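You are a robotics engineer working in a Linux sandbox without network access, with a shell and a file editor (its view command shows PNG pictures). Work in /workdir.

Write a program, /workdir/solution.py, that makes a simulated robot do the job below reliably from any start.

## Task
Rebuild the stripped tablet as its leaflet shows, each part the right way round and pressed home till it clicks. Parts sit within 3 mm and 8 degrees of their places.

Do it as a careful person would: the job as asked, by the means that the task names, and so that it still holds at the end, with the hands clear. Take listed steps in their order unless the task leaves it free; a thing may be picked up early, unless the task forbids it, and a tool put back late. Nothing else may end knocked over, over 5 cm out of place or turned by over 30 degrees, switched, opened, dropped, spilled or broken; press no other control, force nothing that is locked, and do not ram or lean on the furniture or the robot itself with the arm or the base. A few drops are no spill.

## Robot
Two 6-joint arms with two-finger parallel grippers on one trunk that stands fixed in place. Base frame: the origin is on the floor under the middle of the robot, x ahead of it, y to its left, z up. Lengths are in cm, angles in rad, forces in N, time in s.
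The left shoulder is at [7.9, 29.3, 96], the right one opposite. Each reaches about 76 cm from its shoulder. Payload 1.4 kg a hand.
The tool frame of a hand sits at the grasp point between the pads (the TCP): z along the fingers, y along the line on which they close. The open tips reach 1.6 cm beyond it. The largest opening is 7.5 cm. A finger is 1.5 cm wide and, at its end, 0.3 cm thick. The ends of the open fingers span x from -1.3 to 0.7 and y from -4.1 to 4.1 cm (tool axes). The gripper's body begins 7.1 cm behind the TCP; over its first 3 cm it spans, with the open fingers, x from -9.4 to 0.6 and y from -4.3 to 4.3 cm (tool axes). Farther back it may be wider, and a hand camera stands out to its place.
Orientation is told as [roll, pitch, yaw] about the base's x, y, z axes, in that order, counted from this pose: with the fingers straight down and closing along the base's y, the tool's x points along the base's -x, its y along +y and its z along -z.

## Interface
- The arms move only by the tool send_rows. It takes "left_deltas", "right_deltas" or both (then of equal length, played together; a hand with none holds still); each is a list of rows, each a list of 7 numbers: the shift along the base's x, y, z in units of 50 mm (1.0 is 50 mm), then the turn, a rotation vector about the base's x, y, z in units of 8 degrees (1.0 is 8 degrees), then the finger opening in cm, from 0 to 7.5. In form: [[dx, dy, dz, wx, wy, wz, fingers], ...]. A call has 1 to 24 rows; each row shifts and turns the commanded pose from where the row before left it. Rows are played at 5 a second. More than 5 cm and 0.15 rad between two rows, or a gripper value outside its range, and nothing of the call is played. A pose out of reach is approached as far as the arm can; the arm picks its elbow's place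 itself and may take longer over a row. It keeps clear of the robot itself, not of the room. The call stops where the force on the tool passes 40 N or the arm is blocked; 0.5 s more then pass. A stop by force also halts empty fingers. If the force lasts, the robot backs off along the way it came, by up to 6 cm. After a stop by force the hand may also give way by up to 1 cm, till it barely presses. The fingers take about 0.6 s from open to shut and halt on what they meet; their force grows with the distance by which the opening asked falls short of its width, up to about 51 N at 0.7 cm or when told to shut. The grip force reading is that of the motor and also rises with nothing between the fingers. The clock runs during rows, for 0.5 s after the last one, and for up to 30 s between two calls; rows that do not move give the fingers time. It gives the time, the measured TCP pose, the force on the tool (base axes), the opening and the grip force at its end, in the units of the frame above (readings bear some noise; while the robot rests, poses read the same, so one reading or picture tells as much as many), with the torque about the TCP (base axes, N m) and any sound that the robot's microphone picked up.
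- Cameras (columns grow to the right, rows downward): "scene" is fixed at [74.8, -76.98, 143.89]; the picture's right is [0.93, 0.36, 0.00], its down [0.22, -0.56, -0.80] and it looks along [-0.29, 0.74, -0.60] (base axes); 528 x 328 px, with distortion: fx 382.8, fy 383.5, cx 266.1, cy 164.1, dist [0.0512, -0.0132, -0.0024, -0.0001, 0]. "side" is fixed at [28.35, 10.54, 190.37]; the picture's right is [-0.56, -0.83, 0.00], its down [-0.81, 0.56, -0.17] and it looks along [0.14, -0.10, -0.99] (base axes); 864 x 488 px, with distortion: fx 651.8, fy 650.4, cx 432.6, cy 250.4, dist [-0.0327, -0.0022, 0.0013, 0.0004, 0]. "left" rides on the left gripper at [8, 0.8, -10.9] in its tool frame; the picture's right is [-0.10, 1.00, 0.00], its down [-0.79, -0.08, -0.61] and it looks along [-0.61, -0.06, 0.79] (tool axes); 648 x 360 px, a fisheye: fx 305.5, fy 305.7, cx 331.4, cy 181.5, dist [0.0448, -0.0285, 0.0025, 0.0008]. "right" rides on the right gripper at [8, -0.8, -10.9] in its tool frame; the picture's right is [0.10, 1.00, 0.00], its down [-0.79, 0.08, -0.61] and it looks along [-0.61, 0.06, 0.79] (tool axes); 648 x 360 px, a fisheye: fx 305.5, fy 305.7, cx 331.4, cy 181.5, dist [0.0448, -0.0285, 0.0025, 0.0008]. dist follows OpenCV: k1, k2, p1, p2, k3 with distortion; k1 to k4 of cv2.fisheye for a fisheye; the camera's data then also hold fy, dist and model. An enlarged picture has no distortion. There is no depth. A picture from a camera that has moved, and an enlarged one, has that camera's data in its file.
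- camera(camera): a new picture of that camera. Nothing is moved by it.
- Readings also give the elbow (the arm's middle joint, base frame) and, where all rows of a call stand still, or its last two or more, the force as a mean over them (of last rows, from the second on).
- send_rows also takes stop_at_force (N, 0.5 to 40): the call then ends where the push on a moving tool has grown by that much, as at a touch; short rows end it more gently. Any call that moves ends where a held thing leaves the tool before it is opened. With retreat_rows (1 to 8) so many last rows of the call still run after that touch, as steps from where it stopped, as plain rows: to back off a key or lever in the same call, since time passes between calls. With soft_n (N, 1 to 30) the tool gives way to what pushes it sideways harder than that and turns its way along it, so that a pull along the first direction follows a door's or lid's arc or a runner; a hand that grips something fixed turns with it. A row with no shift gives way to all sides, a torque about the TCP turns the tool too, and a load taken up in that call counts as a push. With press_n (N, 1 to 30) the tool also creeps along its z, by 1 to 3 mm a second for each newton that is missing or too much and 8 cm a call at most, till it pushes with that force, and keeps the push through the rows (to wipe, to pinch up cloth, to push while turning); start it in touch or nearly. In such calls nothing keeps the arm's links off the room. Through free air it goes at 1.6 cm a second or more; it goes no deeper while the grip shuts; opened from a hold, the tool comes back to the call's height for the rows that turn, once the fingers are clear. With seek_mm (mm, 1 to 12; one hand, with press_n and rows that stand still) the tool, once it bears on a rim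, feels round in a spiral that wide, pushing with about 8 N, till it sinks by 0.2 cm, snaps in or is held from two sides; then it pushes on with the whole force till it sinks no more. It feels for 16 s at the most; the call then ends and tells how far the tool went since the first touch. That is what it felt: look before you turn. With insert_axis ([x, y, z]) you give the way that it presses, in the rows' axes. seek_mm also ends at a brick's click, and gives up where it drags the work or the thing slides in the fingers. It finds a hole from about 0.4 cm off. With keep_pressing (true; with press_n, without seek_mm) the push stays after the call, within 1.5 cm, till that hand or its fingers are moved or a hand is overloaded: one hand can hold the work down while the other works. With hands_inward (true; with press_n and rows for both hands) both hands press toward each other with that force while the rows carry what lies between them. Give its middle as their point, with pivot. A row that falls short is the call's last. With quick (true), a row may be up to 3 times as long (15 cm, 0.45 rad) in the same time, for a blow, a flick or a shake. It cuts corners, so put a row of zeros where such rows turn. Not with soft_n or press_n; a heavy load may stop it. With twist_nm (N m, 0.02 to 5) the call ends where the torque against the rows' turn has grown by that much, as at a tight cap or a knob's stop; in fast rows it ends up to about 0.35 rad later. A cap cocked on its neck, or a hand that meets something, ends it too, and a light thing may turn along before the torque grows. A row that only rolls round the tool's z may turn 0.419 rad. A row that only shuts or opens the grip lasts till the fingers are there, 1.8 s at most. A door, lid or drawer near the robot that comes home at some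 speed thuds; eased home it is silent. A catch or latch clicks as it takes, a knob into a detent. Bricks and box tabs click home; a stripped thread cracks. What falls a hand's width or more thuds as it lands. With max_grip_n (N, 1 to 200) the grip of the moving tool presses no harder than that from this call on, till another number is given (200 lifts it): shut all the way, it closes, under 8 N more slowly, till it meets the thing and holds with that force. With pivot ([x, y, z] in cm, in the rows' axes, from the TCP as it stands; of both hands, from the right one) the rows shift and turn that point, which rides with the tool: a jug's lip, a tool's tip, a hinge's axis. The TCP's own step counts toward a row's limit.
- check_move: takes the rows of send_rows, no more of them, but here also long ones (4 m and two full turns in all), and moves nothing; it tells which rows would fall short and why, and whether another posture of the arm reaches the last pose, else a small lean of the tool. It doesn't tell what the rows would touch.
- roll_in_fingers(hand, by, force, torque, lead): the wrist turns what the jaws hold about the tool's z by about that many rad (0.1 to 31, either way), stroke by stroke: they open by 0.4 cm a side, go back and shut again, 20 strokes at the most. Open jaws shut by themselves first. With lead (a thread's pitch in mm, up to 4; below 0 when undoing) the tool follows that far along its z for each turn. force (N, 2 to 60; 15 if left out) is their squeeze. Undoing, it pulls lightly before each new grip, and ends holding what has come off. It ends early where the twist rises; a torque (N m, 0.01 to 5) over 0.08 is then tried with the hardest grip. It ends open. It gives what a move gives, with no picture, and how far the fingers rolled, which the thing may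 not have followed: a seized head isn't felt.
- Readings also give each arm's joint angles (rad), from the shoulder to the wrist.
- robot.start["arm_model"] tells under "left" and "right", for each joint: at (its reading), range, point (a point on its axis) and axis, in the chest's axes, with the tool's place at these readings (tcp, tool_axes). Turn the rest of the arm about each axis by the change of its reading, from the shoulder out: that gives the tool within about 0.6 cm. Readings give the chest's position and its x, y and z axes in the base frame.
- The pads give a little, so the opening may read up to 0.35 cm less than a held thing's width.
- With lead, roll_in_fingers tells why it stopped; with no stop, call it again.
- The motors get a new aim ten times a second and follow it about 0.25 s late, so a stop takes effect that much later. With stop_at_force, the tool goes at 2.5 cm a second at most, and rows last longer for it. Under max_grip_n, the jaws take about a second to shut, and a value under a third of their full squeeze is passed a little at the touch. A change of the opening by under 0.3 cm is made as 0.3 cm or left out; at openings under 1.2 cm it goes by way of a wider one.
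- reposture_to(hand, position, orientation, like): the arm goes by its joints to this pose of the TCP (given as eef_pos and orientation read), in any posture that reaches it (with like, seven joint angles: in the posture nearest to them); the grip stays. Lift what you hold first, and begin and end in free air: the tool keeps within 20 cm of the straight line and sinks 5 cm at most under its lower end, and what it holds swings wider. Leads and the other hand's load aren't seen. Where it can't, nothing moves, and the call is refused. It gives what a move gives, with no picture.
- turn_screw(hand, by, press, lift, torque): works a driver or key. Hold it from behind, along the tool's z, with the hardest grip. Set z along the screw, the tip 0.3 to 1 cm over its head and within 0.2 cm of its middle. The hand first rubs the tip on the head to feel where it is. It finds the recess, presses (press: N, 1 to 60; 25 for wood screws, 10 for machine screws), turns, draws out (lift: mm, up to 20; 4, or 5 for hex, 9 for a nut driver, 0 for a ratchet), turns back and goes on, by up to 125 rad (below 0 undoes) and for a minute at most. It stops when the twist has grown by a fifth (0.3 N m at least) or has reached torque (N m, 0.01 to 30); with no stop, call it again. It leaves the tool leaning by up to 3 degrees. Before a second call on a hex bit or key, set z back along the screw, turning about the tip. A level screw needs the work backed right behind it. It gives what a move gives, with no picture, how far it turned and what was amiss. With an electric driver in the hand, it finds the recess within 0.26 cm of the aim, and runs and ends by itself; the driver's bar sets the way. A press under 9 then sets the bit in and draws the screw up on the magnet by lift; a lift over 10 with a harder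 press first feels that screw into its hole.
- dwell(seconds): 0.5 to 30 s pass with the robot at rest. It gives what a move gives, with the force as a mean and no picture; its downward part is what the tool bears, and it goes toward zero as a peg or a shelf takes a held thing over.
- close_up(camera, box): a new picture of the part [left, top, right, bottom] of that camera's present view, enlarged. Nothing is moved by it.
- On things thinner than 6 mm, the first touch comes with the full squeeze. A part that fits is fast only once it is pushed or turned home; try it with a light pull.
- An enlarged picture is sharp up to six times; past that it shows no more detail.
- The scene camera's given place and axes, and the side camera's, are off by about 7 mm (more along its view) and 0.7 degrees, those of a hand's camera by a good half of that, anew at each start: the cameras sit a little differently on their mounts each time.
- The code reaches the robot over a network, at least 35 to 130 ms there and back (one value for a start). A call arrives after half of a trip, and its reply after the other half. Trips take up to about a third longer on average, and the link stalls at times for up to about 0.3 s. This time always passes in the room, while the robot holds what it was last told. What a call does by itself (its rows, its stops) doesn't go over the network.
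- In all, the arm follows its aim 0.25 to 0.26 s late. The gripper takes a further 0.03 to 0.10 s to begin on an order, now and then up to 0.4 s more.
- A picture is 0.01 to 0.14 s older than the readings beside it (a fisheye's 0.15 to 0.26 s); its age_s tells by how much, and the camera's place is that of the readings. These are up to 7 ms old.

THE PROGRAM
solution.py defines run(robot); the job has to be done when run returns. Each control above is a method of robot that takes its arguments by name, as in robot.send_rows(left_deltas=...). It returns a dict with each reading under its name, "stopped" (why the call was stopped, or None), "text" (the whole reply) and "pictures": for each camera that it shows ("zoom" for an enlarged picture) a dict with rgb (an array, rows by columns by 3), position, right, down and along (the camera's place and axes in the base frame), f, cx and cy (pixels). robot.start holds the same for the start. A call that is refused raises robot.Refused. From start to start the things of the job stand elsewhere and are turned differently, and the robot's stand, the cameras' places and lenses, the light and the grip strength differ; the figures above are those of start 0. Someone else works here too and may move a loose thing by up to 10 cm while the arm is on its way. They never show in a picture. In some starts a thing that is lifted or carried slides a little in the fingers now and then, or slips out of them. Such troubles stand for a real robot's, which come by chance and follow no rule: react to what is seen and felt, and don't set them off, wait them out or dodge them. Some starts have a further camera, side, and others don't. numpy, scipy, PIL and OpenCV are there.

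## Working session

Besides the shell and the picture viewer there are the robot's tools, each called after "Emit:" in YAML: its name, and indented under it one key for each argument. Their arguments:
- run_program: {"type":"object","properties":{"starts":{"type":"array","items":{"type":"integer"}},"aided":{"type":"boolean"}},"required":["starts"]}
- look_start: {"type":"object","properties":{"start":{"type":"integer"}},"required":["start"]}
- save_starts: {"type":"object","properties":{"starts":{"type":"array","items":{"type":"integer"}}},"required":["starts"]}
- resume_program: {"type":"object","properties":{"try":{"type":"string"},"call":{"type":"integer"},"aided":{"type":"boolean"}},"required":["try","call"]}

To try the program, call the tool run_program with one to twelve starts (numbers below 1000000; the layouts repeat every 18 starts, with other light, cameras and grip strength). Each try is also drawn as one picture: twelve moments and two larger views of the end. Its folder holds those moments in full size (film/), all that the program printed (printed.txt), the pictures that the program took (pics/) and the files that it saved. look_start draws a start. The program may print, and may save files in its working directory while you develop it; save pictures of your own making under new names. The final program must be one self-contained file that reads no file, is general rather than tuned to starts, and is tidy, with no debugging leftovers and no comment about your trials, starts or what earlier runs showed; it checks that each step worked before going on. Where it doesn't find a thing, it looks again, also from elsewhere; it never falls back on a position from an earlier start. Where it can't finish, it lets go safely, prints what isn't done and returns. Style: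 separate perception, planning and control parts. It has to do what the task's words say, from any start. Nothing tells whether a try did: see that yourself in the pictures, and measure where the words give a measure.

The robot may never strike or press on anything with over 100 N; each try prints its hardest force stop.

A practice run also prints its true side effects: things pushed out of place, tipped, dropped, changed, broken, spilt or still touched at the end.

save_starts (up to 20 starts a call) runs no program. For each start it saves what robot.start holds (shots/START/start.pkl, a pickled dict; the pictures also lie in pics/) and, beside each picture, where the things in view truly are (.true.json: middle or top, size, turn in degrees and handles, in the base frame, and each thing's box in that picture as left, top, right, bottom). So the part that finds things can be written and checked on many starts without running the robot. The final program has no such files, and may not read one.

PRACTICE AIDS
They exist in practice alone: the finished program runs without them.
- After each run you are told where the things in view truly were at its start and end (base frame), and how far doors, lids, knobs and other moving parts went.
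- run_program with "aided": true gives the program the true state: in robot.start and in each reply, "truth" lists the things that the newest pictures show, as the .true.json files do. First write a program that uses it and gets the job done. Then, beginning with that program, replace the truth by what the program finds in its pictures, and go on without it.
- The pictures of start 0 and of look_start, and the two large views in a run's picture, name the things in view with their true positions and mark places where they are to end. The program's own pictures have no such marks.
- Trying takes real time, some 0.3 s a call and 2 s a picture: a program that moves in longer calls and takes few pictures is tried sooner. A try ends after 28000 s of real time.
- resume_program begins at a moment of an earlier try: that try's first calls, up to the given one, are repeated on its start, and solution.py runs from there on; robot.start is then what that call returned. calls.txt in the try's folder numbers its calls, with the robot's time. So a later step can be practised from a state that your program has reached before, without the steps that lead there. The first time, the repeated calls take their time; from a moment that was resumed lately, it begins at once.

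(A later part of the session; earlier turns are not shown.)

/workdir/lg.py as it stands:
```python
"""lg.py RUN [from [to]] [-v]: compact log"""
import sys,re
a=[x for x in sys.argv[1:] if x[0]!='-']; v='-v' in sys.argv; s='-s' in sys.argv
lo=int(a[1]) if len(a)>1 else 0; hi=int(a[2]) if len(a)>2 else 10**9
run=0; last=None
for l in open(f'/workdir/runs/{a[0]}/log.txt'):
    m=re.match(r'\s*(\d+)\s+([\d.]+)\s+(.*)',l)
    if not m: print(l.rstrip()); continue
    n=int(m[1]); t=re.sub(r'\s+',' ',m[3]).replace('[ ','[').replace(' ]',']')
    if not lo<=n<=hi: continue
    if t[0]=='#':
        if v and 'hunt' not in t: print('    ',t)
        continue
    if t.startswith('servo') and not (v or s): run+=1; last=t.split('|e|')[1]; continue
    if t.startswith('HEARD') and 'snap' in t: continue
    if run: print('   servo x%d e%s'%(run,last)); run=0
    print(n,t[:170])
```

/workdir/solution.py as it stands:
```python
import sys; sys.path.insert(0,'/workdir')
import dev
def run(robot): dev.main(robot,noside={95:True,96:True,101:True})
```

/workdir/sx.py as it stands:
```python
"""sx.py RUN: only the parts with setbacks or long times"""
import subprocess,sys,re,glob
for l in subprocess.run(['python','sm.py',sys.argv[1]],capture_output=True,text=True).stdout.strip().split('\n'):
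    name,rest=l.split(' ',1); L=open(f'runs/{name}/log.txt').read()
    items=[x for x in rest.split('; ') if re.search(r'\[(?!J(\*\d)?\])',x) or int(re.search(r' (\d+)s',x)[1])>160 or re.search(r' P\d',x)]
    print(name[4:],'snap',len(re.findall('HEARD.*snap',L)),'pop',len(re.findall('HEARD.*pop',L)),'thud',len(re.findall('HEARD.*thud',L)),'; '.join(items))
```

Emit:
run_program:
  starts: [85,83,84,86,87,93,94,95,96,101,103,107]
  aided: true

```text
start 85: the program ran to its end; ended at 1829 s after 1522 calls; force stops 0; side effects: none; picture: runs/036_start85/film.png
truly, at the start (base frame, cm): tablet main board middle [46.3, -27.2, 75.6], turned -60.0 degrees; tablet socket board middle [51.2, -35.7, 75.7], turned -60.0 degrees; large shield can middle [38.9, -27.5, 75.5], turned -60.0 degrees; small shield can middle [41.5, -32.0, 75.5], turned -60.0 degrees; copper heat sink middle [44.9, -37.8, 75.5], turned -60.0 degrees; tablet ribbon middle [62.5, -34.5, 75.6], turned -60.0 degrees; rear camera middle [43.5, 39.4, 75.8], turned -99.0 degrees; selfie camera middle [42.9, 35.2, 75.7], turned -99.0 degrees; modem middle [48.4, -43.8, 75.6], turned -60.0 degrees; headphone socket middle [42.2, 31.0, 75.7], turned -99.0 degrees; vibration motor middle [54.2, -40.7, 75.6], turned -60.0 degrees; antenna middle [41.4, 25.8, 75.7], turned -99.0 degrees; antenna middle [47.3, 26.4, 75.7], turned -99.0 degrees; tablet speaker middle [48.9, 36.7, 75.8], turned -99.0 degrees; tablet speaker middle [48.1, 31.8, 75.8], turned -99.0 degrees; tablet battery middle [45.1, 2.6, 75.0], turned 54.0 degrees
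truly, at the end (base frame, cm): tablet main board middle [58.4, 2.2, 74.7], turned -92.0 degrees; tablet socket board middle [46.4, 2.7, 74.8], turned -92.0 degrees; large shield can middle [59.0, 3.6, 75.0], turned -92.0 degrees; small shield can middle [58.9, 0.4, 75.0], turned -92.0 degrees; copper heat sink middle [59.0, 2.2, 75.3], turned -93.0 degrees; tablet ribbon middle [51.8, 2.6, 75.0], turned -93.0 degrees; rear camera middle [58.9, 11.4, 74.9], turned -92.0 degrees; selfie camera middle [59.4, 8.6, 74.8], turned -92.0 degrees; modem middle [54.8, 11.8, 74.8], turned -92.0 degrees; headphone socket middle [52.7, -8.1, 74.9], turned -92.0 degrees; vibration motor middle [51.6, -5.9, 74.8], turned -105.0 degrees; antenna middle [56.2, -7.3, 74.8], turned -92.0 degrees; antenna middle [59.3, -5.2, 74.8], turned -93.0 degrees; tablet speaker middle [47.6, -6.5, 74.9], turned -92.0 degrees; tablet speaker middle [48.4, 11.8, 74.9], turned -92.0 degrees; tablet battery middle [51.6, -1.5, 74.9], turned -93.0 degrees
Done: every part has clicked home.
calls 1522 pics 482 clock 1829 real 2678 cpu 239

start 83: the program ran to its end; ended at 1800 s after 1420 calls; force stops 0; side effects: none; picture: runs/036_start83/film.png
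truly, at the start (base frame, cm): tablet main board middle [56.6, -19.5, 75.6], turned -96.0 degrees; tablet socket board middle [55.5, -29.3, 75.7], turned -96.0 degrees; large shield can middle [50.5, -15.4, 75.5], turned -96.0 degrees; small shield can middle [50.0, -20.6, 75.5], turned -96.0 degrees; copper heat sink middle [49.2, -27.2, 75.5], turned -96.0 degrees; tablet ribbon middle [65.3, -35.0, 75.6], turned -96.0 degrees; rear camera middle [46.3, 37.4, 75.8], turned -84.0 degrees; selfie camera middle [46.8, 33.2, 75.7], turned -84.0 degrees; modem middle [48.5, -34.1, 75.6], turned -96.0 degrees; headphone socket middle [47.2, 28.9, 75.7], turned -84.0 degrees; vibration motor middle [54.9, -35.1, 75.6], turned -96.0 degrees; antenna middle [47.7, 23.7, 75.7], turned -84.0 degrees; antenna middle [53.3, 25.8, 75.7], turned -84.0 degrees; tablet speaker middle [52.3, 36.1, 75.8], turned -84.0 degrees; tablet speaker middle [52.8, 31.2, 75.8], turned -84.0 degrees; tablet battery middle [73.2, -12.5, 74.8], turned -14.0 degrees
truly, at the end (base frame, cm): tablet main board middle [62.9, 3.4, 74.7], turned -80.0 degrees; tablet socket board middle [51.1, 1.2, 74.8], turned -80.0 degrees; large shield can middle [63.3, 4.9, 75.0], turned -80.0 degrees; small shield can middle [63.8, 1.7, 75.0], turned -80.0 degrees; copper heat sink middle [63.5, 3.5, 75.3], turned -80.0 degrees; tablet ribbon middle [56.5, 2.2, 75.0], turned -80.0 degrees; rear camera middle [61.4, 12.5, 74.9], turned -78.0 degrees; selfie camera middle [62.5, 9.8, 74.8], turned -79.0 degrees; modem middle [57.3, 11.9, 74.8], turned -79.0 degrees; headphone socket middle [59.8, -8.0, 74.9], turned -80.0 degrees; vibration motor middle [58.2, -6.0, 74.8], turned -81.0 degrees; antenna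 middle [65.5, -3.7, 74.8], turned -79.0 degrees; antenna middle [62.9, -6.4, 74.8], turned -79.0 degrees; tablet speaker middle [54.4, -7.6, 74.9], turned -80.0 degrees; tablet speaker middle [51.0, 10.5, 74.9], turned -79.0 degrees; tablet battery middle [57.2, -1.7, 74.9], turned -79.0 degrees
Done: every part has clicked home.
calls 1420 pics 441 clock 1800 real 2568 cpu 241

start 84: the program ran to its end; ended at 1840 s after 1380 calls; force stops 0; side effects: none; picture: runs/036_start84/film.png
truly, at the start (base frame, cm): tablet main board middle [43.5, -16.3, 75.6], turned -65.0 degrees; tablet socket board middle [47.6, -25.2, 75.7], turned -65.0 degrees; large shield can middle [36.1, -16.0, 75.5], turned -65.0 degrees; small shield can middle [38.3, -20.7, 75.5], turned -65.0 degrees; copper heat sink middle [41.2, -26.7, 75.5], turned -65.0 degrees; tablet ribbon middle [59.0, -25.0, 75.6], turned -65.0 degrees; rear camera middle [34.8, 52.6, 75.8], turned -91.0 degrees; selfie camera middle [34.8, 48.4, 75.7], turned -91.0 degrees; modem middle [44.1, -33.0, 75.6], turned -65.0 degrees; headphone socket middle [34.7, 44.0, 75.7], turned -91.0 degrees; vibration motor middle [50.1, -30.5, 75.6], turned -65.0 degrees; antenna middle [34.6, 38.8, 75.7], turned -91.0 degrees; antenna middle [40.4, 40.2, 75.7], turned -91.0 degrees; tablet speaker middle [40.5, 50.6, 75.8], turned -91.0 degrees; tablet speaker middle [40.5, 45.6, 75.8], turned -91.0 degrees; tablet battery middle [38.3, 7.8, 74.9], turned 20.0 degrees
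truly, at the end (base frame, cm): tablet main board middle [55.4, 12.9, 74.7], turned -91.0 degrees; tablet socket board middle [43.4, 13.1, 74.8], turned -93.0 degrees; large shield can middle [56.0, 14.3, 75.0], turned -91.0 degrees; small shield can middle [55.9, 11.1, 75.0], turned -91.0 degrees; copper heat sink middle [56.0, 12.9, 75.3], turned -92.0 degrees; tablet ribbon middle [48.8, 13.0, 75.0], turned -91.0 degrees; rear camera middle [55.7, 22.1, 74.9], turned -91.0 degrees; selfie camera middle [56.3, 19.3, 74.8], turned -92.0 degrees; modem middle [51.5, 22.4, 74.8], turned -91.0 degrees; headphone socket middle [50.0, 2.4, 74.9], turned -91.0 degrees; vibration motor middle [48.8, 4.6, 74.8], turned -91.0 degrees; antenna middle [53.4, 3.4, 74.8], turned -90.0 degrees; antenna middle [56.4, 5.5, 74.8], turned -91.0 degrees; tablet speaker middle [44.8, 3.9, 74.9], turned -91.0 degrees; tablet speaker middle [45.1, 22.3, 74.9], turned -91.0 degrees; tablet battery middle [48.8, 17.0, 74.9], turned -91.0 degrees
Done: every part has clicked home.
calls 1380 pics 436 clock 1840 real 2591 cpu 236

start 86: the program ran to its end; ended at 1364 s after 1087 calls; force stops 0; side effects: none; picture: runs/036_start86/film.png
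truly, at the start (base frame, cm): tablet main board middle [43.7, -5.9, 75.6], turned -84.0 degrees; tablet socket board middle [44.7, -15.6, 75.7], turned -84.0 degrees; large shield can middle [36.9, -3.1, 75.5], turned -84.0 degrees; small shield can middle [37.4, -8.2, 75.5], turned -84.0 degrees; copper heat sink middle [38.1, -14.9, 75.5], turned -84.0 degrees; tablet ribbon middle [55.4, -19.2, 75.6], turned -84.0 degrees; rear camera middle [24.6, 48.5, 75.8], turned -78.0 degrees; selfie camera middle [25.4, 44.3, 75.7], turned -78.0 degrees; modem middle [38.7, -21.8, 75.6], turned -84.0 degrees; headphone socket middle [26.3, 40.0, 75.7], turned -78.0 degrees; vibration motor middle [45.2, -21.4, 75.6], turned -84.0 degrees; antenna middle [27.4, 35.0, 75.7], turned -78.0 degrees; antenna middle [32.7, 37.6, 75.7], turned -78.0 degrees; tablet speaker middle [30.6, 47.8, 75.8], turned -78.0 degrees; tablet speaker middle [31.6, 42.9, 75.8], turned -78.0 degrees; tablet battery middle [57.2, 25.4, 74.5], turned -51.0 degrees
truly, at the end (base frame, cm): tablet main board middle [44.4, 17.7, 74.7], turned -90.0 degrees; tablet socket board middle [32.4, 17.8, 74.8], turned -91.0 degrees; large shield can middle [45.0, 19.1, 75.0], turned -91.0 degrees; small shield can middle [45.0, 15.9, 75.0], turned -90.0 degrees; copper heat sink middle [45.0, 17.7, 75.3], turned -90.0 degrees; tablet ribbon middle [37.9, 17.8, 75.0], turned -90.0 degrees; rear camera middle [44.7, 26.9, 74.9], turned -90.0 degrees; selfie camera middle [45.3, 24.1, 74.8], turned -90.0 degrees; modem middle [40.5, 27.1, 74.8], turned -90.0 degrees; headphone socket middle [39.2, 7.1, 74.9], turned -91.0 degrees; vibration motor middle [38.0, 9.4, 74.8], turned -90.0 degrees; antenna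 middle [42.6, 8.1, 74.8], turned -90.0 degrees; antenna middle [45.6, 10.3, 74.8], turned -90.0 degrees; tablet speaker middle [34.0, 8.6, 74.9], turned -90.0 degrees; tablet speaker middle [34.1, 27.0, 74.9], turned -90.0 degrees; tablet battery middle [37.9, 21.8, 74.9], turned -90.0 degrees
Done: every part has clicked home.
calls 1087 pics 342 clock 1364 real 2118 cpu 194

start 87: the program ran to its end; ended at 1695 s after 1358 calls; force stops 0; side effects: none; picture: runs/036_start87/film.png
truly, at the start (base frame, cm): tablet main board middle [51.3, -5.1, 75.6], turned -85.0 degrees; tablet socket board middle [52.1, -14.9, 75.7], turned -85.0 degrees; large shield can middle [44.6, -2.2, 75.5], turned -85.0 degrees; small shield can middle [45.0, -7.3, 75.5], turned -85.0 degrees; copper heat sink middle [45.5, -14.0, 75.5], turned -85.0 degrees; tablet ribbon middle [62.8, -18.7, 75.6], turned -85.0 degrees; rear camera middle [38.4, 54.4, 75.8], turned -95.0 degrees; selfie camera middle [38.1, 50.1, 75.7], turned -95.0 degrees; modem middle [46.0, -20.9, 75.6], turned -85.0 degrees; headphone socket middle [37.7, 45.8, 75.7], turned -95.0 degrees; vibration motor middle [52.5, -20.7, 75.6], turned -85.0 degrees; antenna middle [37.2, 40.6, 75.7], turned -95.0 degrees; antenna middle [43.1, 41.6, 75.7], turned -95.0 degrees; tablet speaker middle [44.0, 52.0, 75.8], turned -95.0 degrees; tablet speaker middle [43.6, 47.0, 75.8], turned -95.0 degrees; tablet battery middle [64.1, -6.8, 75.7], turned 144.0 degrees
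truly, at the end (base frame, cm): tablet main board middle [59.3, 18.2, 74.7], turned -88.0 degrees; tablet socket board middle [47.3, 17.7, 74.8], turned -87.0 degrees; large shield can middle [59.8, 19.7, 75.0], turned -88.0 degrees; small shield can middle [60.0, 16.5, 75.0], turned -88.0 degrees; copper heat sink middle [59.9, 18.3, 75.3], turned -88.0 degrees; tablet ribbon middle [52.8, 17.9, 75.0], turned -87.0 degrees; rear camera middle [59.1, 27.4, 74.9], turned -89.0 degrees; selfie camera middle [59.8, 24.7, 74.8], turned -88.0 degrees; modem middle [54.9, 27.4, 74.8], turned -88.0 degrees; headphone socket middle [54.6, 7.4, 74.9], turned -88.0 degrees; vibration motor middle [53.3, 9.6, 74.8], turned -81.0 degrees; antenna middle [57.9, 8.6, 74.8], turned -88.0 degrees; antenna middle [60.8, 10.9, 74.8], turned -88.0 degrees; tablet speaker middle [49.3, 8.6, 74.9], turned -88.0 degrees; tablet speaker middle [48.5, 27.0, 74.9], turned -87.0 degrees; tablet battery middle [52.9, 13.9, 74.9], turned -87.0 degrees
Done: every part has clicked home.
calls 1358 pics 424 clock 1695 real 2462 cpu 220

start 93: the program ran to its end; ended at 1584 s after 1296 calls; force stops 0; side effects: none; picture: runs/036_start93/film.png
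truly, at the start (base frame, cm): tablet main board middle [41.5, -26.3, 75.6], turned -87.0 degrees; tablet socket board middle [42.1, -36.1, 75.7], turned -87.0 degrees; large shield can middle [34.8, -23.3, 75.5], turned -87.0 degrees; small shield can middle [35.1, -28.5, 75.5], turned -87.0 degrees; copper heat sink middle [35.5, -35.2, 75.5], turned -87.0 degrees; tablet ribbon middle [52.7, -40.2, 75.6], turned -87.0 degrees; rear camera middle [36.6, 33.0, 75.8], turned -91.0 degrees; selfie camera middle [36.5, 28.7, 75.7], turned -91.0 degrees; modem middle [36.0, -42.1, 75.6], turned -87.0 degrees; headphone socket middle [36.4, 24.4, 75.7], turned -91.0 degrees; vibration motor middle [42.5, -42.0, 75.6], turned -87.0 degrees; antenna middle [36.3, 19.2, 75.7], turned -91.0 degrees; antenna middle [42.1, 20.6, 75.7], turned -91.0 degrees; tablet speaker middle [42.3, 31.0, 75.8], turned -91.0 degrees; tablet speaker middle [42.2, 26.0, 75.8], turned -91.0 degrees; tablet battery middle [41.1, -1.8, 75.0], turned 21.0 degrees
truly, at the end (base frame, cm): tablet main board middle [52.1, -2.1, 74.7], turned -90.0 degrees; tablet socket board middle [40.1, -2.2, 74.8], turned -89.0 degrees; large shield can middle [52.7, -0.7, 75.0], turned -90.0 degrees; small shield can middle [52.7, -3.9, 75.0], turned -89.0 degrees; copper heat sink middle [52.7, -2.1, 75.3], turned -90.0 degrees; tablet ribbon middle [45.6, -2.1, 75.0], turned -90.0 degrees; rear camera middle [52.3, 7.1, 74.9], turned -89.0 degrees; selfie camera middle [52.9, 4.3, 74.8], turned -90.0 degrees; modem middle [48.1, 7.3, 74.8], turned -91.0 degrees; headphone socket middle [47.0, -12.7, 74.9], turned -88.0 degrees; vibration motor middle [45.8, -10.5, 74.8], turned -93.0 degrees; antenna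 middle [50.4, -11.7, 74.8], turned -89.0 degrees; antenna middle [53.4, -9.5, 74.8], turned -89.0 degrees; tablet speaker middle [41.8, -11.4, 74.9], turned -90.0 degrees; tablet speaker middle [41.7, 7.0, 74.9], turned -90.0 degrees; tablet battery middle [45.5, 1.9, 74.9], turned -89.0 degrees
Done: every part has clicked home.
calls 1296 pics 415 clock 1584 real 2351 cpu 223

start 94: the program ran to its end; ended at 1796 s after 1522 calls; force stops 0; side effects: none; picture: runs/036_start94/film.png
truly, at the start (base frame, cm): tablet main board middle [45.9, -16.8, 75.6], turned -90.0 degrees; tablet socket board middle [45.9, -26.6, 75.7], turned -90.0 degrees; large shield can middle [39.4, -13.4, 75.5], turned -90.0 degrees; small shield can middle [39.4, -18.6, 75.5], turned -90.0 degrees; copper heat sink middle [39.4, -25.3, 75.5], turned -90.0 degrees; tablet ribbon middle [56.3, -31.2, 75.6], turned -90.0 degrees; rear camera middle [40.2, 46.2, 75.8], turned -86.0 degrees; selfie camera middle [40.5, 41.9, 75.7], turned -86.0 degrees; modem middle [39.4, -32.2, 75.6], turned -90.0 degrees; headphone socket middle [40.9, 37.6, 75.7], turned -86.0 degrees; vibration motor middle [45.9, -32.5, 75.6], turned -90.0 degrees; antenna middle [41.2, 32.4, 75.7], turned -86.0 degrees; antenna middle [46.9, 34.4, 75.7], turned -86.0 degrees; tablet speaker middle [46.1, 44.8, 75.8], turned -86.0 degrees; tablet speaker middle [46.5, 39.8, 75.8], turned -86.0 degrees; tablet battery middle [70.9, 15.0, 74.5], turned -169.0 degrees
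truly, at the end (base frame, cm): tablet main board middle [58.3, 7.7, 74.7], turned -90.0 degrees; tablet socket board middle [46.3, 7.8, 74.8], turned -90.0 degrees; large shield can middle [58.9, 9.1, 75.0], turned -90.0 degrees; small shield can middle [58.9, 5.9, 75.0], turned -90.0 degrees; copper heat sink middle [58.9, 7.7, 75.3], turned -90.0 degrees; tablet ribbon middle [51.8, 7.7, 75.0], turned -90.0 degrees; rear camera middle [58.6, 16.9, 74.9], turned -91.0 degrees; selfie camera middle [59.1, 14.1, 74.8], turned -91.0 degrees; modem middle [54.4, 17.1, 74.8], turned -90.0 degrees; headphone socket middle [53.1, -2.9, 74.9], turned -91.0 degrees; vibration motor middle [51.9, -0.7, 74.8], turned -90.0 degrees; antenna middle [59.5, 0.3, 74.8], turned -90.0 degrees; antenna middle [56.5, -1.9, 74.8], turned -91.0 degrees; tablet speaker middle [47.9, -1.4, 74.9], turned -90.0 degrees; tablet speaker middle [48.0, 17.0, 74.9], turned -90.0 degrees; tablet battery middle [51.7, 11.7, 74.9], turned -90.0 degrees
Done: every part has clicked home.
calls 1522 pics 469 clock 1796 real 2608 cpu 222

start 95: the program ran to its end; ended at 1561 s after 829 calls; force stops 0; side effects: none; picture: runs/036_start95/film.png
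truly, at the start (base frame, cm): tablet main board middle [42.6, -27.5, 75.6], turned -86.0 degrees; tablet socket board middle [43.3, -37.2, 75.7], turned -86.0 degrees; large shield can middle [35.9, -24.5, 75.5], turned -86.0 degrees; small shield can middle [36.2, -29.7, 75.5], turned -86.0 degrees; copper heat sink middle [36.7, -36.4, 75.5], turned -86.0 degrees; tablet ribbon middle [54.0, -41.1, 75.6], turned -86.0 degrees; rear camera middle [33.3, 28.8, 75.8], turned -88.0 degrees; selfie camera middle [33.5, 24.6, 75.7], turned -88.0 degrees; modem middle [37.2, -43.2, 75.6], turned -86.0 degrees; headphone socket middle [33.6, 20.3, 75.7], turned -88.0 degrees; vibration motor middle [43.7, -43.1, 75.6], turned -86.0 degrees; antenna middle [33.7, 15.1, 75.7], turned -88.0 degrees; antenna middle [39.4, 16.8, 75.7], turned -88.0 degrees; tablet speaker middle [39.1, 27.2, 75.8], turned -88.0 degrees; tablet speaker middle [39.3, 22.2, 75.8], turned -88.0 degrees; tablet battery middle [56.5, -19.8, 75.2], turned 28.0 degrees
truly, at the end (base frame, cm): tablet main board middle [48.9, -2.2, 74.7], turned -90.0 degrees; tablet socket board middle [36.9, -2.1, 74.8], turned -90.0 degrees; large shield can middle [49.5, -0.8, 75.0], turned -90.0 degrees; small shield can middle [48.3, 5.1, 75.7], turned -89.0 degrees; copper heat sink middle [36.7, -36.4, 75.5], turned -86.0 degrees; tablet ribbon middle [54.0, -41.1, 75.6], turned -86.0 degrees; rear camera middle [33.3, 28.8, 75.8], turned -88.0 degrees; selfie camera middle [33.5, 24.6, 75.7], turned -88.0 degrees; modem middle [37.2, -43.2, 75.6], turned -86.0 degrees; headphone socket middle [33.6, 20.3, 75.7], turned -88.0 degrees; vibration motor middle [43.7, -43.1, 75.6], turned -86.0 degrees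; antenna middle [33.7, 15.1, 75.7], turned -88.0 degrees; antenna middle [39.4, 16.8, 75.7], turned -88.0 degrees; tablet speaker middle [39.1, 27.2, 75.8], turned -88.0 degrees; tablet speaker middle [39.3, 22.2, 75.8], turned -88.0 degrees; tablet battery middle [56.5, -19.8, 75.2], turned 28.0 degrees
Not done (the small can is not where it was): small can, heat sink, ribbon, modem, selfie camera, rear camera, motor, headphone socket, antenna, antenna, speaker, speaker, battery, battery, cover.
calls 829 pics 250 clock 1561 real 2169 cpu 494

start 96: the program ran to its end; ended at 1640 s after 1270 calls; force stops 0; side effects: none; picture: runs/036_start96/film.png
truly, at the start (base frame, cm): tablet main board middle [43.2, -22.1, 75.6], turned -94.0 degrees; tablet socket board middle [42.5, -31.8, 75.7], turned -94.0 degrees; large shield can middle [37.0, -18.2, 75.5], turned -94.0 degrees; small shield can middle [36.6, -23.4, 75.5], turned -94.0 degrees; copper heat sink middle [36.2, -30.0, 75.5], turned -94.0 degrees; tablet ribbon middle [52.5, -37.2, 75.6], turned -94.0 degrees; rear camera middle [33.5, 35.3, 75.8], turned -86.0 degrees; selfie camera middle [33.8, 31.1, 75.7], turned -86.0 degrees; modem middle [35.7, -36.9, 75.6], turned -94.0 degrees; headphone socket middle [34.1, 26.7, 75.7], turned -86.0 degrees; vibration motor middle [42.1, -37.7, 75.6], turned -94.0 degrees; antenna middle [34.5, 21.5, 75.7], turned -86.0 degrees; antenna middle [40.1, 23.5, 75.7], turned -86.0 degrees; tablet speaker middle [39.4, 33.9, 75.8], turned -86.0 degrees; tablet speaker middle [39.7, 28.9, 75.8], turned -86.0 degrees; tablet battery middle [45.5, 9.2, 75.1], turned -43.0 degrees
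truly, at the end (base frame, cm): tablet main board middle [52.7, 3.7, 74.7], turned -86.0 degrees; tablet socket board middle [40.7, 2.7, 74.8], turned -86.0 degrees; large shield can middle [53.2, 5.1, 75.0], turned -86.0 degrees; small shield can middle [53.4, 1.9, 75.0], turned -85.0 degrees; copper heat sink middle [53.3, 3.7, 75.3], turned -87.0 degrees; tablet ribbon middle [46.2, 3.2, 75.0], turned -85.0 degrees; rear camera middle [52.2, 12.9, 74.9], turned -86.0 degrees; selfie camera middle [53.0, 10.1, 74.8], turned -85.0 degrees; modem middle [48.0, 12.7, 74.8], turned -85.0 degrees; headphone socket middle [48.3, -7.3, 74.9], turned -85.0 degrees; vibration motor middle [47.0, -5.2, 74.8], turned -88.0 degrees; antenna middle [51.6, -6.0, 74.8], turned -86.0 degrees; antenna middle [54.5, -3.6, 74.8], turned -86.0 degrees; tablet speaker middle [43.0, -6.3, 74.9], turned -86.0 degrees; tablet speaker middle [41.6, 12.0, 74.9], turned -85.0 degrees; tablet battery middle [45.8, 7.1, 74.9], turned -85.0 degrees
Done: every part has clicked home.
calls 1270 pics 378 clock 1640 real 2247 cpu 182

start 101: the program ran to its end; ended at 1812 s after 1357 calls; force stops 0; side effects: none; picture: runs/036_start101/film.png
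truly, at the start (base frame, cm): tablet main board middle [56.6, -19.5, 75.6], turned -96.0 degrees; tablet socket board middle [55.5, -29.3, 75.7], turned -96.0 degrees; large shield can middle [50.5, -15.4, 75.5], turned -96.0 degrees; small shield can middle [50.0, -20.6, 75.5], turned -96.0 degrees; copper heat sink middle [49.2, -27.2, 75.5], turned -96.0 degrees; tablet ribbon middle [65.3, -35.0, 75.6], turned -96.0 degrees; rear camera middle [46.3, 37.4, 75.8], turned -84.0 degrees; selfie camera middle [46.8, 33.2, 75.7], turned -84.0 degrees; modem middle [48.5, -34.1, 75.6], turned -96.0 degrees; headphone socket middle [47.2, 28.9, 75.7], turned -84.0 degrees; vibration motor middle [54.9, -35.1, 75.6], turned -96.0 degrees; antenna middle [47.7, 23.7, 75.7], turned -84.0 degrees; antenna middle [53.3, 25.8, 75.7], turned -84.0 degrees; tablet speaker middle [52.3, 36.1, 75.8], turned -84.0 degrees; tablet speaker middle [52.8, 31.2, 75.8], turned -84.0 degrees; tablet battery middle [73.2, -12.5, 74.8], turned -14.0 degrees
truly, at the end (base frame, cm): tablet main board middle [63.1, 7.0, 74.7], turned -94.0 degrees; tablet socket board middle [51.1, 7.8, 74.8], turned -94.0 degrees; large shield can middle [63.8, 8.4, 75.0], turned -93.0 degrees; small shield can middle [63.6, 5.2, 75.0], turned -94.0 degrees; copper heat sink middle [63.7, 7.0, 75.3], turned -94.0 degrees; tablet ribbon middle [56.5, 7.5, 75.0], turned -94.0 degrees; rear camera middle [63.9, 16.2, 74.9], turned -94.0 degrees; selfie camera middle [64.3, 13.4, 74.8], turned -94.0 degrees; modem middle [59.7, 16.7, 74.8], turned -94.0 degrees; headphone socket middle [57.2, -3.2, 74.9], turned -93.0 degrees; vibration motor middle [56.2, -0.9, 74.8], turned -99.0 degrees; antenna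 middle [63.8, -0.4, 74.8], turned -94.0 degrees; antenna middle [60.7, -2.4, 74.8], turned -95.0 degrees; tablet speaker middle [52.1, -1.5, 74.9], turned -94.0 degrees; tablet speaker middle [53.3, 16.9, 74.9], turned -94.0 degrees; tablet battery middle [56.2, 3.5, 74.9], turned -93.0 degrees
Done: every part has clicked home.
calls 1357 pics 411 clock 1812 real 2448 cpu 194

start 103: the program ran to its end; ended at 1852 s after 1425 calls; force stops 0; side effects: none; picture: runs/036_start103/film.png
truly, at the start (base frame, cm): tablet main board middle [46.2, -27.2, 75.6], turned -60.0 degrees; tablet socket board middle [51.2, -35.7, 75.7], turned -60.0 degrees; large shield can middle [38.9, -27.6, 75.5], turned -60.0 degrees; small shield can middle [41.5, -32.0, 75.5], turned -60.0 degrees; copper heat sink middle [44.9, -37.8, 75.5], turned -60.0 degrees; tablet ribbon middle [62.5, -34.5, 75.6], turned -60.0 degrees; rear camera middle [43.6, 39.4, 75.8], turned -99.0 degrees; selfie camera middle [42.9, 35.2, 75.7], turned -99.0 degrees; modem middle [48.4, -43.8, 75.6], turned -60.0 degrees; headphone socket middle [42.2, 30.9, 75.7], turned -99.0 degrees; vibration motor middle [54.2, -40.7, 75.6], turned -60.0 degrees; antenna middle [41.4, 25.8, 75.7], turned -99.0 degrees; antenna middle [47.3, 26.4, 75.7], turned -99.0 degrees; tablet speaker middle [48.9, 36.7, 75.8], turned -99.0 degrees; tablet speaker middle [48.1, 31.8, 75.8], turned -99.0 degrees; tablet battery middle [45.1, 2.6, 75.0], turned 54.0 degrees
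truly, at the end (base frame, cm): tablet main board middle [58.0, 2.8, 74.7], turned -88.0 degrees; tablet socket board middle [46.0, 2.1, 74.8], turned -87.0 degrees; large shield can middle [58.6, 4.2, 75.0], turned -88.0 degrees; small shield can middle [58.7, 1.0, 75.0], turned -87.0 degrees; copper heat sink middle [58.6, 2.8, 75.3], turned -87.0 degrees; tablet ribbon middle [51.5, 2.4, 75.0], turned -87.0 degrees; rear camera middle [57.7, 12.0, 74.9], turned -87.0 degrees; selfie camera middle [58.5, 9.2, 74.8], turned -87.0 degrees; modem middle [53.5, 12.0, 74.8], turned -87.0 degrees; headphone socket middle [53.4, -8.1, 74.9], turned -87.0 degrees; vibration motor middle [52.1, -5.9, 74.8], turned -86.0 degrees; antenna middle [56.8, -6.9, 74.8], turned -87.0 degrees; antenna middle [59.6, -4.5, 74.8], turned -87.0 degrees; tablet speaker middle [48.1, -7.0, 74.9], turned -87.0 degrees; tablet speaker middle [47.1, 11.4, 74.9], turned -87.0 degrees; tablet battery middle [51.7, -1.6, 74.9], turned -87.0 degrees
Done: every part has clicked home.
calls 1425 pics 441 clock 1852 real 2654 cpu 258

start 107: the program ran to its end; ended at 1894 s after 1439 calls; force stops 1, the hardest at 40 N; side effects: none; picture: runs/036_start107/film.png
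truly, at the start (base frame, cm): tablet main board middle [47.5, -29.6, 75.6], turned -89.0 degrees; tablet socket board middle [47.7, -39.3, 75.7], turned -89.0 degrees; large shield can middle [41.0, -26.1, 75.5], turned -89.0 degrees; small shield can middle [41.1, -31.3, 75.5], turned -89.0 degrees; copper heat sink middle [41.2, -38.0, 75.5], turned -89.0 degrees; tablet ribbon middle [58.1, -43.8, 75.6], turned -89.0 degrees; rear camera middle [37.5, 35.6, 75.8], turned -90.0 degrees; selfie camera middle [37.5, 31.3, 75.7], turned -90.0 degrees; modem middle [41.3, -44.9, 75.6], turned -89.0 degrees; headphone socket middle [37.6, 27.0, 75.7], turned -90.0 degrees; vibration motor middle [47.8, -45.1, 75.6], turned -89.0 degrees; antenna middle [37.6, 21.8, 75.7], turned -90.0 degrees; antenna middle [43.3, 23.4, 75.7], turned -90.0 degrees; tablet speaker middle [43.3, 33.8, 75.8], turned -90.0 degrees; tablet speaker middle [43.3, 28.8, 75.8], turned -90.0 degrees; tablet battery middle [47.3, -23.0, 75.4], turned 93.0 degrees
truly, at the end (base frame, cm): tablet main board middle [58.8, -2.1, 74.7], turned -90.0 degrees; tablet socket board middle [46.8, -2.1, 74.8], turned -90.0 degrees; large shield can middle [59.4, -0.7, 75.0], turned -90.0 degrees; small shield can middle [59.4, -3.9, 75.0], turned -90.0 degrees; copper heat sink middle [59.4, -2.1, 75.3], turned -91.0 degrees; tablet ribbon middle [52.3, -2.1, 75.0], turned -90.0 degrees; rear camera middle [59.0, 7.1, 74.9], turned -90.0 degrees; selfie camera middle [59.6, 4.3, 74.8], turned -91.0 degrees; modem middle [54.8, 7.3, 74.8], turned -90.0 degrees; headphone socket middle [53.7, -12.7, 74.9], turned -90.0 degrees; vibration motor middle [52.5, -10.5, 74.8], turned -91.0 degrees; antenna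 middle [57.1, -11.7, 74.8], turned -90.0 degrees; antenna middle [60.1, -9.5, 74.8], turned -90.0 degrees; tablet speaker middle [48.5, -11.3, 74.9], turned -90.0 degrees; tablet speaker middle [48.4, 7.1, 74.9], turned -90.0 degrees; tablet battery middle [52.2, 1.9, 74.9], turned -90.0 degrees
Done: every part has clicked home.
calls 1439 pics 445 clock 1894 real 2673 cpu 233
```

```bash
cd /workdir; python sx.py 036 2>&1 | tail -120
```

```text
start101 snap 18 pop 0 thud 0 clea@52 110s L2 [battery has moved,shell or a tray has moved*2]; smalcan@379 103s L3 [fingers missed small can]; batt@1158 139s f18 [J*2,slid]; cove@1255 151s f24 [cover is not where it was,shell or a tray has moved]
start103 snap 18 pop 0 thud 0 surv@6 163s; clea@95 85s [shell or a tray has moved]; mode@546 161s L3 f30 [fingers missed modem]; headsock@809 94s l5 [slid]; batt@1181 68s f12 [slid]; cove@1237 263s L6 f24 [cover is not where it was*3,J,cover has moved,shell or a tray has moved]
start107 snap 18 pop 0 thud 0 surv@6 162s; clea@60 87s [shell or a tray has moved]; batt@1069 181s L4 f12 [battery has moved]; cove@1274 219s L2 f24 [shell or a tray has moved*2]
start83 snap 18 pop 0 thud 0 clea@103 21s [shell or a tray has moved]; batt@1071 100s l5 f12 [slid]; batt@1172 161s f18 [arm was blocked *2]; cove@1287 181s L2 f24 [cover has moved,cover is not where it was,shell or a tray has moved]
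start84 snap 18 pop 0 thud 0 sockboar@153 251s L7 f12 [fingers missed socket board*3,J*6,slid*3]; heatsink@472 163s L3 l5 f18 [slid]; mode@655 129s L2 f18 [slid]; cove@1308 90s L2 f24 [cover has moved]
start85 snap 18 pop 0 thud 0 clea@115 106s l3 [J*2,shell or a tray has moved]; largcan@397 172s L4 f18 [J*7,hand has met something,fingers missed large can]; mode@722 116s L2 l4 f18 [slid,J*2]; batt@1262 79s L2 f24 [battery can't be taken as pl]; batt@1325 64s L2 f12 [battery has moved]; cove@1374 186s L3 f24 [cover is not where it was,shell or a tray has moved]
start86 snap 18 pop 0 thud 0 sockboar@134 118s L3 f12 [out of reach]
start87 snap 18 pop 0 thud 0 surv@6 163s; clea@107 22s [shell or a tray has moved]; rearcame@660 56s l3 [slid]; batt@1099 179s L2 f12 [J*2]; cove@1239 163s f30 [shell or a tray has moved*2]
start93 snap 18 pop 0 thud 0 clea@116 86s [shell or a tray has moved]; batt@1096 155s L3 f18 [held thing left tool,battery is not in fingers,battery can't be taken as pl]
start94 snap 18 pop 0 thud 0 clea@62 28s [shell or a tray has moved]; cove@1226 309s L3 l16 f24 [work is not where it was,shell or a tray has moved]
start95 snap 3 pop 0 thud 0 smalcan@236 1212s L2 [held thing left tool,small can is not in fingers,small can is not where it wa*21,out of reach]
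start96 snap 18 pop 0 thud 0 clea@52 64s [shell or a tray has moved]; mainboar@102 140s L2 f12 [fingers missed main board]; ante@831 85s L2 [antenna can't be taken as pl]; batt@1041 171s L2 f18 [fingers missed battery]; cove@1185 119s f24 [shell or a tray has moved]
```

```bash
cd /workdir; ls; wc -l src/*; cat build.py
```

```text
__pycache__
a.out
alltrue.txt
am.py
an1.py
an10.py
an11.py
an2.py
an3.py
an4.py
an5.py
an6.py
an7.py
an8.py
an9.py
b.out
ba.py
build.py
cal1.py
cal2.py
common.py
core.py
dev.py
devlib.py
e1.py
e10.py
e11.py
e12.py
e13.py
e14.py
e15.py
e16.py
e17.py
e18.py
e19.py
e2.py
e20.py
e21.py
e22.py
e23.py
e24.py
e25.py
e26.py
e27.py
e28.py
e29.py
e3.py
e30.py
e31.py
e32.py
e33.py
e34.py
e35.py
e36.py
e4.py
e5.py
e6.py
e7.py
e8.py
e9.py
ed.py
exp_pick1.py
final_028.py
fz.out
geo.py
hb.out
hb.pkl
hb.py
hb2.py
hb3.py
hb4.py
hk_drop.py
hk_kick.py
hk_opts.py
layouts.pkl
lg.py
mont.py
pics
plt.py
runs
shots
show.py
sm.py
solution.py
src
src_020
src_022
src_026
src_027
src_029
src_031
src_034
start0
sx.py
t1.py
t10.py
t11.py
t12.py
t13.py
t14.py
t15.py
t16.py
t17.py
t18.py
t19.py
t2.py
t20.py
t21.py
t22.py
t23.py
t24.py
t25.py
t26.py
t27.py
t28.py
t3.py
t30.py
t31.py
t32.py
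t33.py
t34.py
t35.py
t36.py
t37.py
t38.py
t39.py
t4.py
t40.py
t41.py
t42.py
t43.py
t44.py
t45.py
t46.pkl
t46.py
t47.py
t48.py
t49.py
t5.py
t50.py
t51.py
t52.py
t53.py
t54.py
t55.py
t56.py
t57.py
t6.py
t7.py
t8.py
t9.py
v
vt.py
xlib.py
   115 src/00_head.py
   284 src/10_catalogue.py
   500 src/20_vision.py
   296 src/25_scene.py
    87 src/30_kinematics.py
   342 src/35_planner.py
   237 src/40_arm.py
   470 src/50_skills.py
   416 src/60_job.py
  2747 total
"""python build.py            -> core.py (with DEV lines)
python build.py final      -> also solution.py (self-contained)
python build.py dev "k=v"  -> also solution.py stub calling dev.main(robot, k=v)"""
import glob,sys,re
src=''.join(open(f).read() for f in sorted(glob.glob('/workdir/src/*.py')))
open('/workdir/core.py','w').write(src.rstrip()+'\n')
if len(sys.argv)>1 and sys.argv[1]=='final':
    out='\n'.join(l for l in src.split('\n') if not l.endswith('# DEV'))
    out=re.sub(r'\n+(# =====+\n# \w)',r'\n\n\n\1',out).rstrip()+'\n'
    compile(out,'solution.py','exec'); open('/workdir/solution.py','w').write(out); print(len(out.split('\n')),'lines')
if len(sys.argv)>1 and sys.argv[1]=='dev':
    open('/workdir/solution.py','w').write("import sys; sys.path.insert(0,'/workdir')\nimport dev\ndef run(robot): dev.main(robot,%s)\n"%(sys.argv[2] if len(sys.argv)>2 else ''))
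```

```bash
cd /workdir; python lg.py 036_start95 236 330 -v | cut -c1-220 | head -120
```

```text
     #71 sight 0.93 1664
     #71 measure large can 0.90 263
236 DONE large can [-0.004 -0.002 0. 0. 0. 0.013] TRUE large shield can [49.5, -0.6, 75.0] yaw -90.0 tilt 0 z [74.8, 75.1]
236 CHECKPOINT 236 == fit small can pics 85 real 722s cpu 81s
236 route right cost 0.4 + 0.1 pitch 20 at [-0. -0.25 -0.12] w 1.8 open 2.8 3.7800000000000002 final tilt 0.00
     #72 sight 0.89 1753
     #72 measure small can 0.96 240
     #73 sight 0.95 1182
     #73 measure small can 0.94 238
241 servo [0.689 -0.085 0.002 -0.035 0.007] z -0.20 |e| 3.5
     #74 sight 0.92 1200
     #74 measure small can 0.93 234
243 servo [0.001 0.004 -0. -0.009 0.001] z -0.05 |e| 0.1
     #75 sight 0.94 1023
     #75 measure small can 1.00 251
246 servo [0.041 0.002 0.002 -0.012 0.004] z -0.03 |e| 0.2
     #76 sight 0.93 1045
     #76 measure small can 0.91 184
248 closed w 1.71 tips at [-0.002 -0.301 -0.233]
     #77 sight 0.90 1780
     #77 measure small can 0.99 199
     #78 sight 0.89 1380
     #78 measure small can 0.97 195
255 servo [0.485 0.143 0.011 -0.007 -0.013] z -0.16 |e| 10.2
     #79 sight 0.89 1391
     #79 measure small can 0.99 198
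257 servo [0.256 0.005 0.007 0.002 0.002] z -0.12 |e| 5.2
     #80 sight 0.89 1399
     #80 measure small can 0.99 198
259 servo [0.112 0.009 0.008 0.007 0.] z -0.09 |e| 2.3
     #81 sight 0.88 1401
     #81 measure small can 0.98 197
261 servo [0.087 -0.005 0.006 0.008 -0.002] z -0.08 |e| 1.8
     #82 sight 0.89 1410
     #82 measure small can 0.99 199
263 servo [-0.018 -0.032 0.004 0.012 0.001] z -0.05 |e| 0.8
     #83 sight 0.89 1417
     #83 measure small can 1.00 200
266 landed [-0.135 0.181 0.454 0.02 0. 0.] gap 0.43 drop 0.22
     #84 sight 0.89 1417
     #84 measure small can 1.00 200
269 landed [-0.128 0.177 0.438 0.02 0. 0.002] gap 0.42 drop 0.22
     #85 sight 0.88 1346
     #85 measure small can 0.99 198
272 landed [-0.071 0.083 0.155 0.014 -0.004 -0.] gap 0.14 drop 0.22
     #86 sight 0.89 1527
     #86 measure small can 1.00 252
277 lies [-0.213 0.2 0. 0. 0. 0.004]
277 route right cost 0.6 + 0.2 pitch 20 at [0.25 -0. -0.12] w 2.2 open 3.2 4.17 final tilt 0.00
     #87 sight 0.96 2508
     #87 measure small can 0.98 248
     #88 sight 0.94 2190
     #88 measure small can 0.98 252
282 servo [0.109 -0.439 0.005 -0.012 -0.008] z 0.26 |e| 2.3
     #89 sight 0.93 2090
     #89 measure small can 0.99 254
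284 servo [-0.089 -0.037 -0.006 0.002 -0.] z 0.23 |e| 0.5
     #90 sight 0.91 1619
     #90 measure small can 0.19 45
     #90 measure small can 0.29 66
288 closed w 2.35 tips at [0.194 -0.189 -0.07]
289 STOPPED send_rows stopped in row 2 (right hand): the held thing left the tool; the commanded pose is now the measured one
291 SETBACK stopped in row 2 (right hand): the held thing left the tool; the commanded pose is now the measured one
293 SETBACK the small can is not in the fingers
     #91 sight 0.91 3228
     #92 sight 0.91 1082
     #93 sight 0.93 1821
     #94 sight 0.90 2019
     #95 sight 0.92 2731
     #96 sight 0.94 642
     #97 sight 0.90 1804
     #98 sight 0.91 2470
     #99 sight 0.90 1705
```

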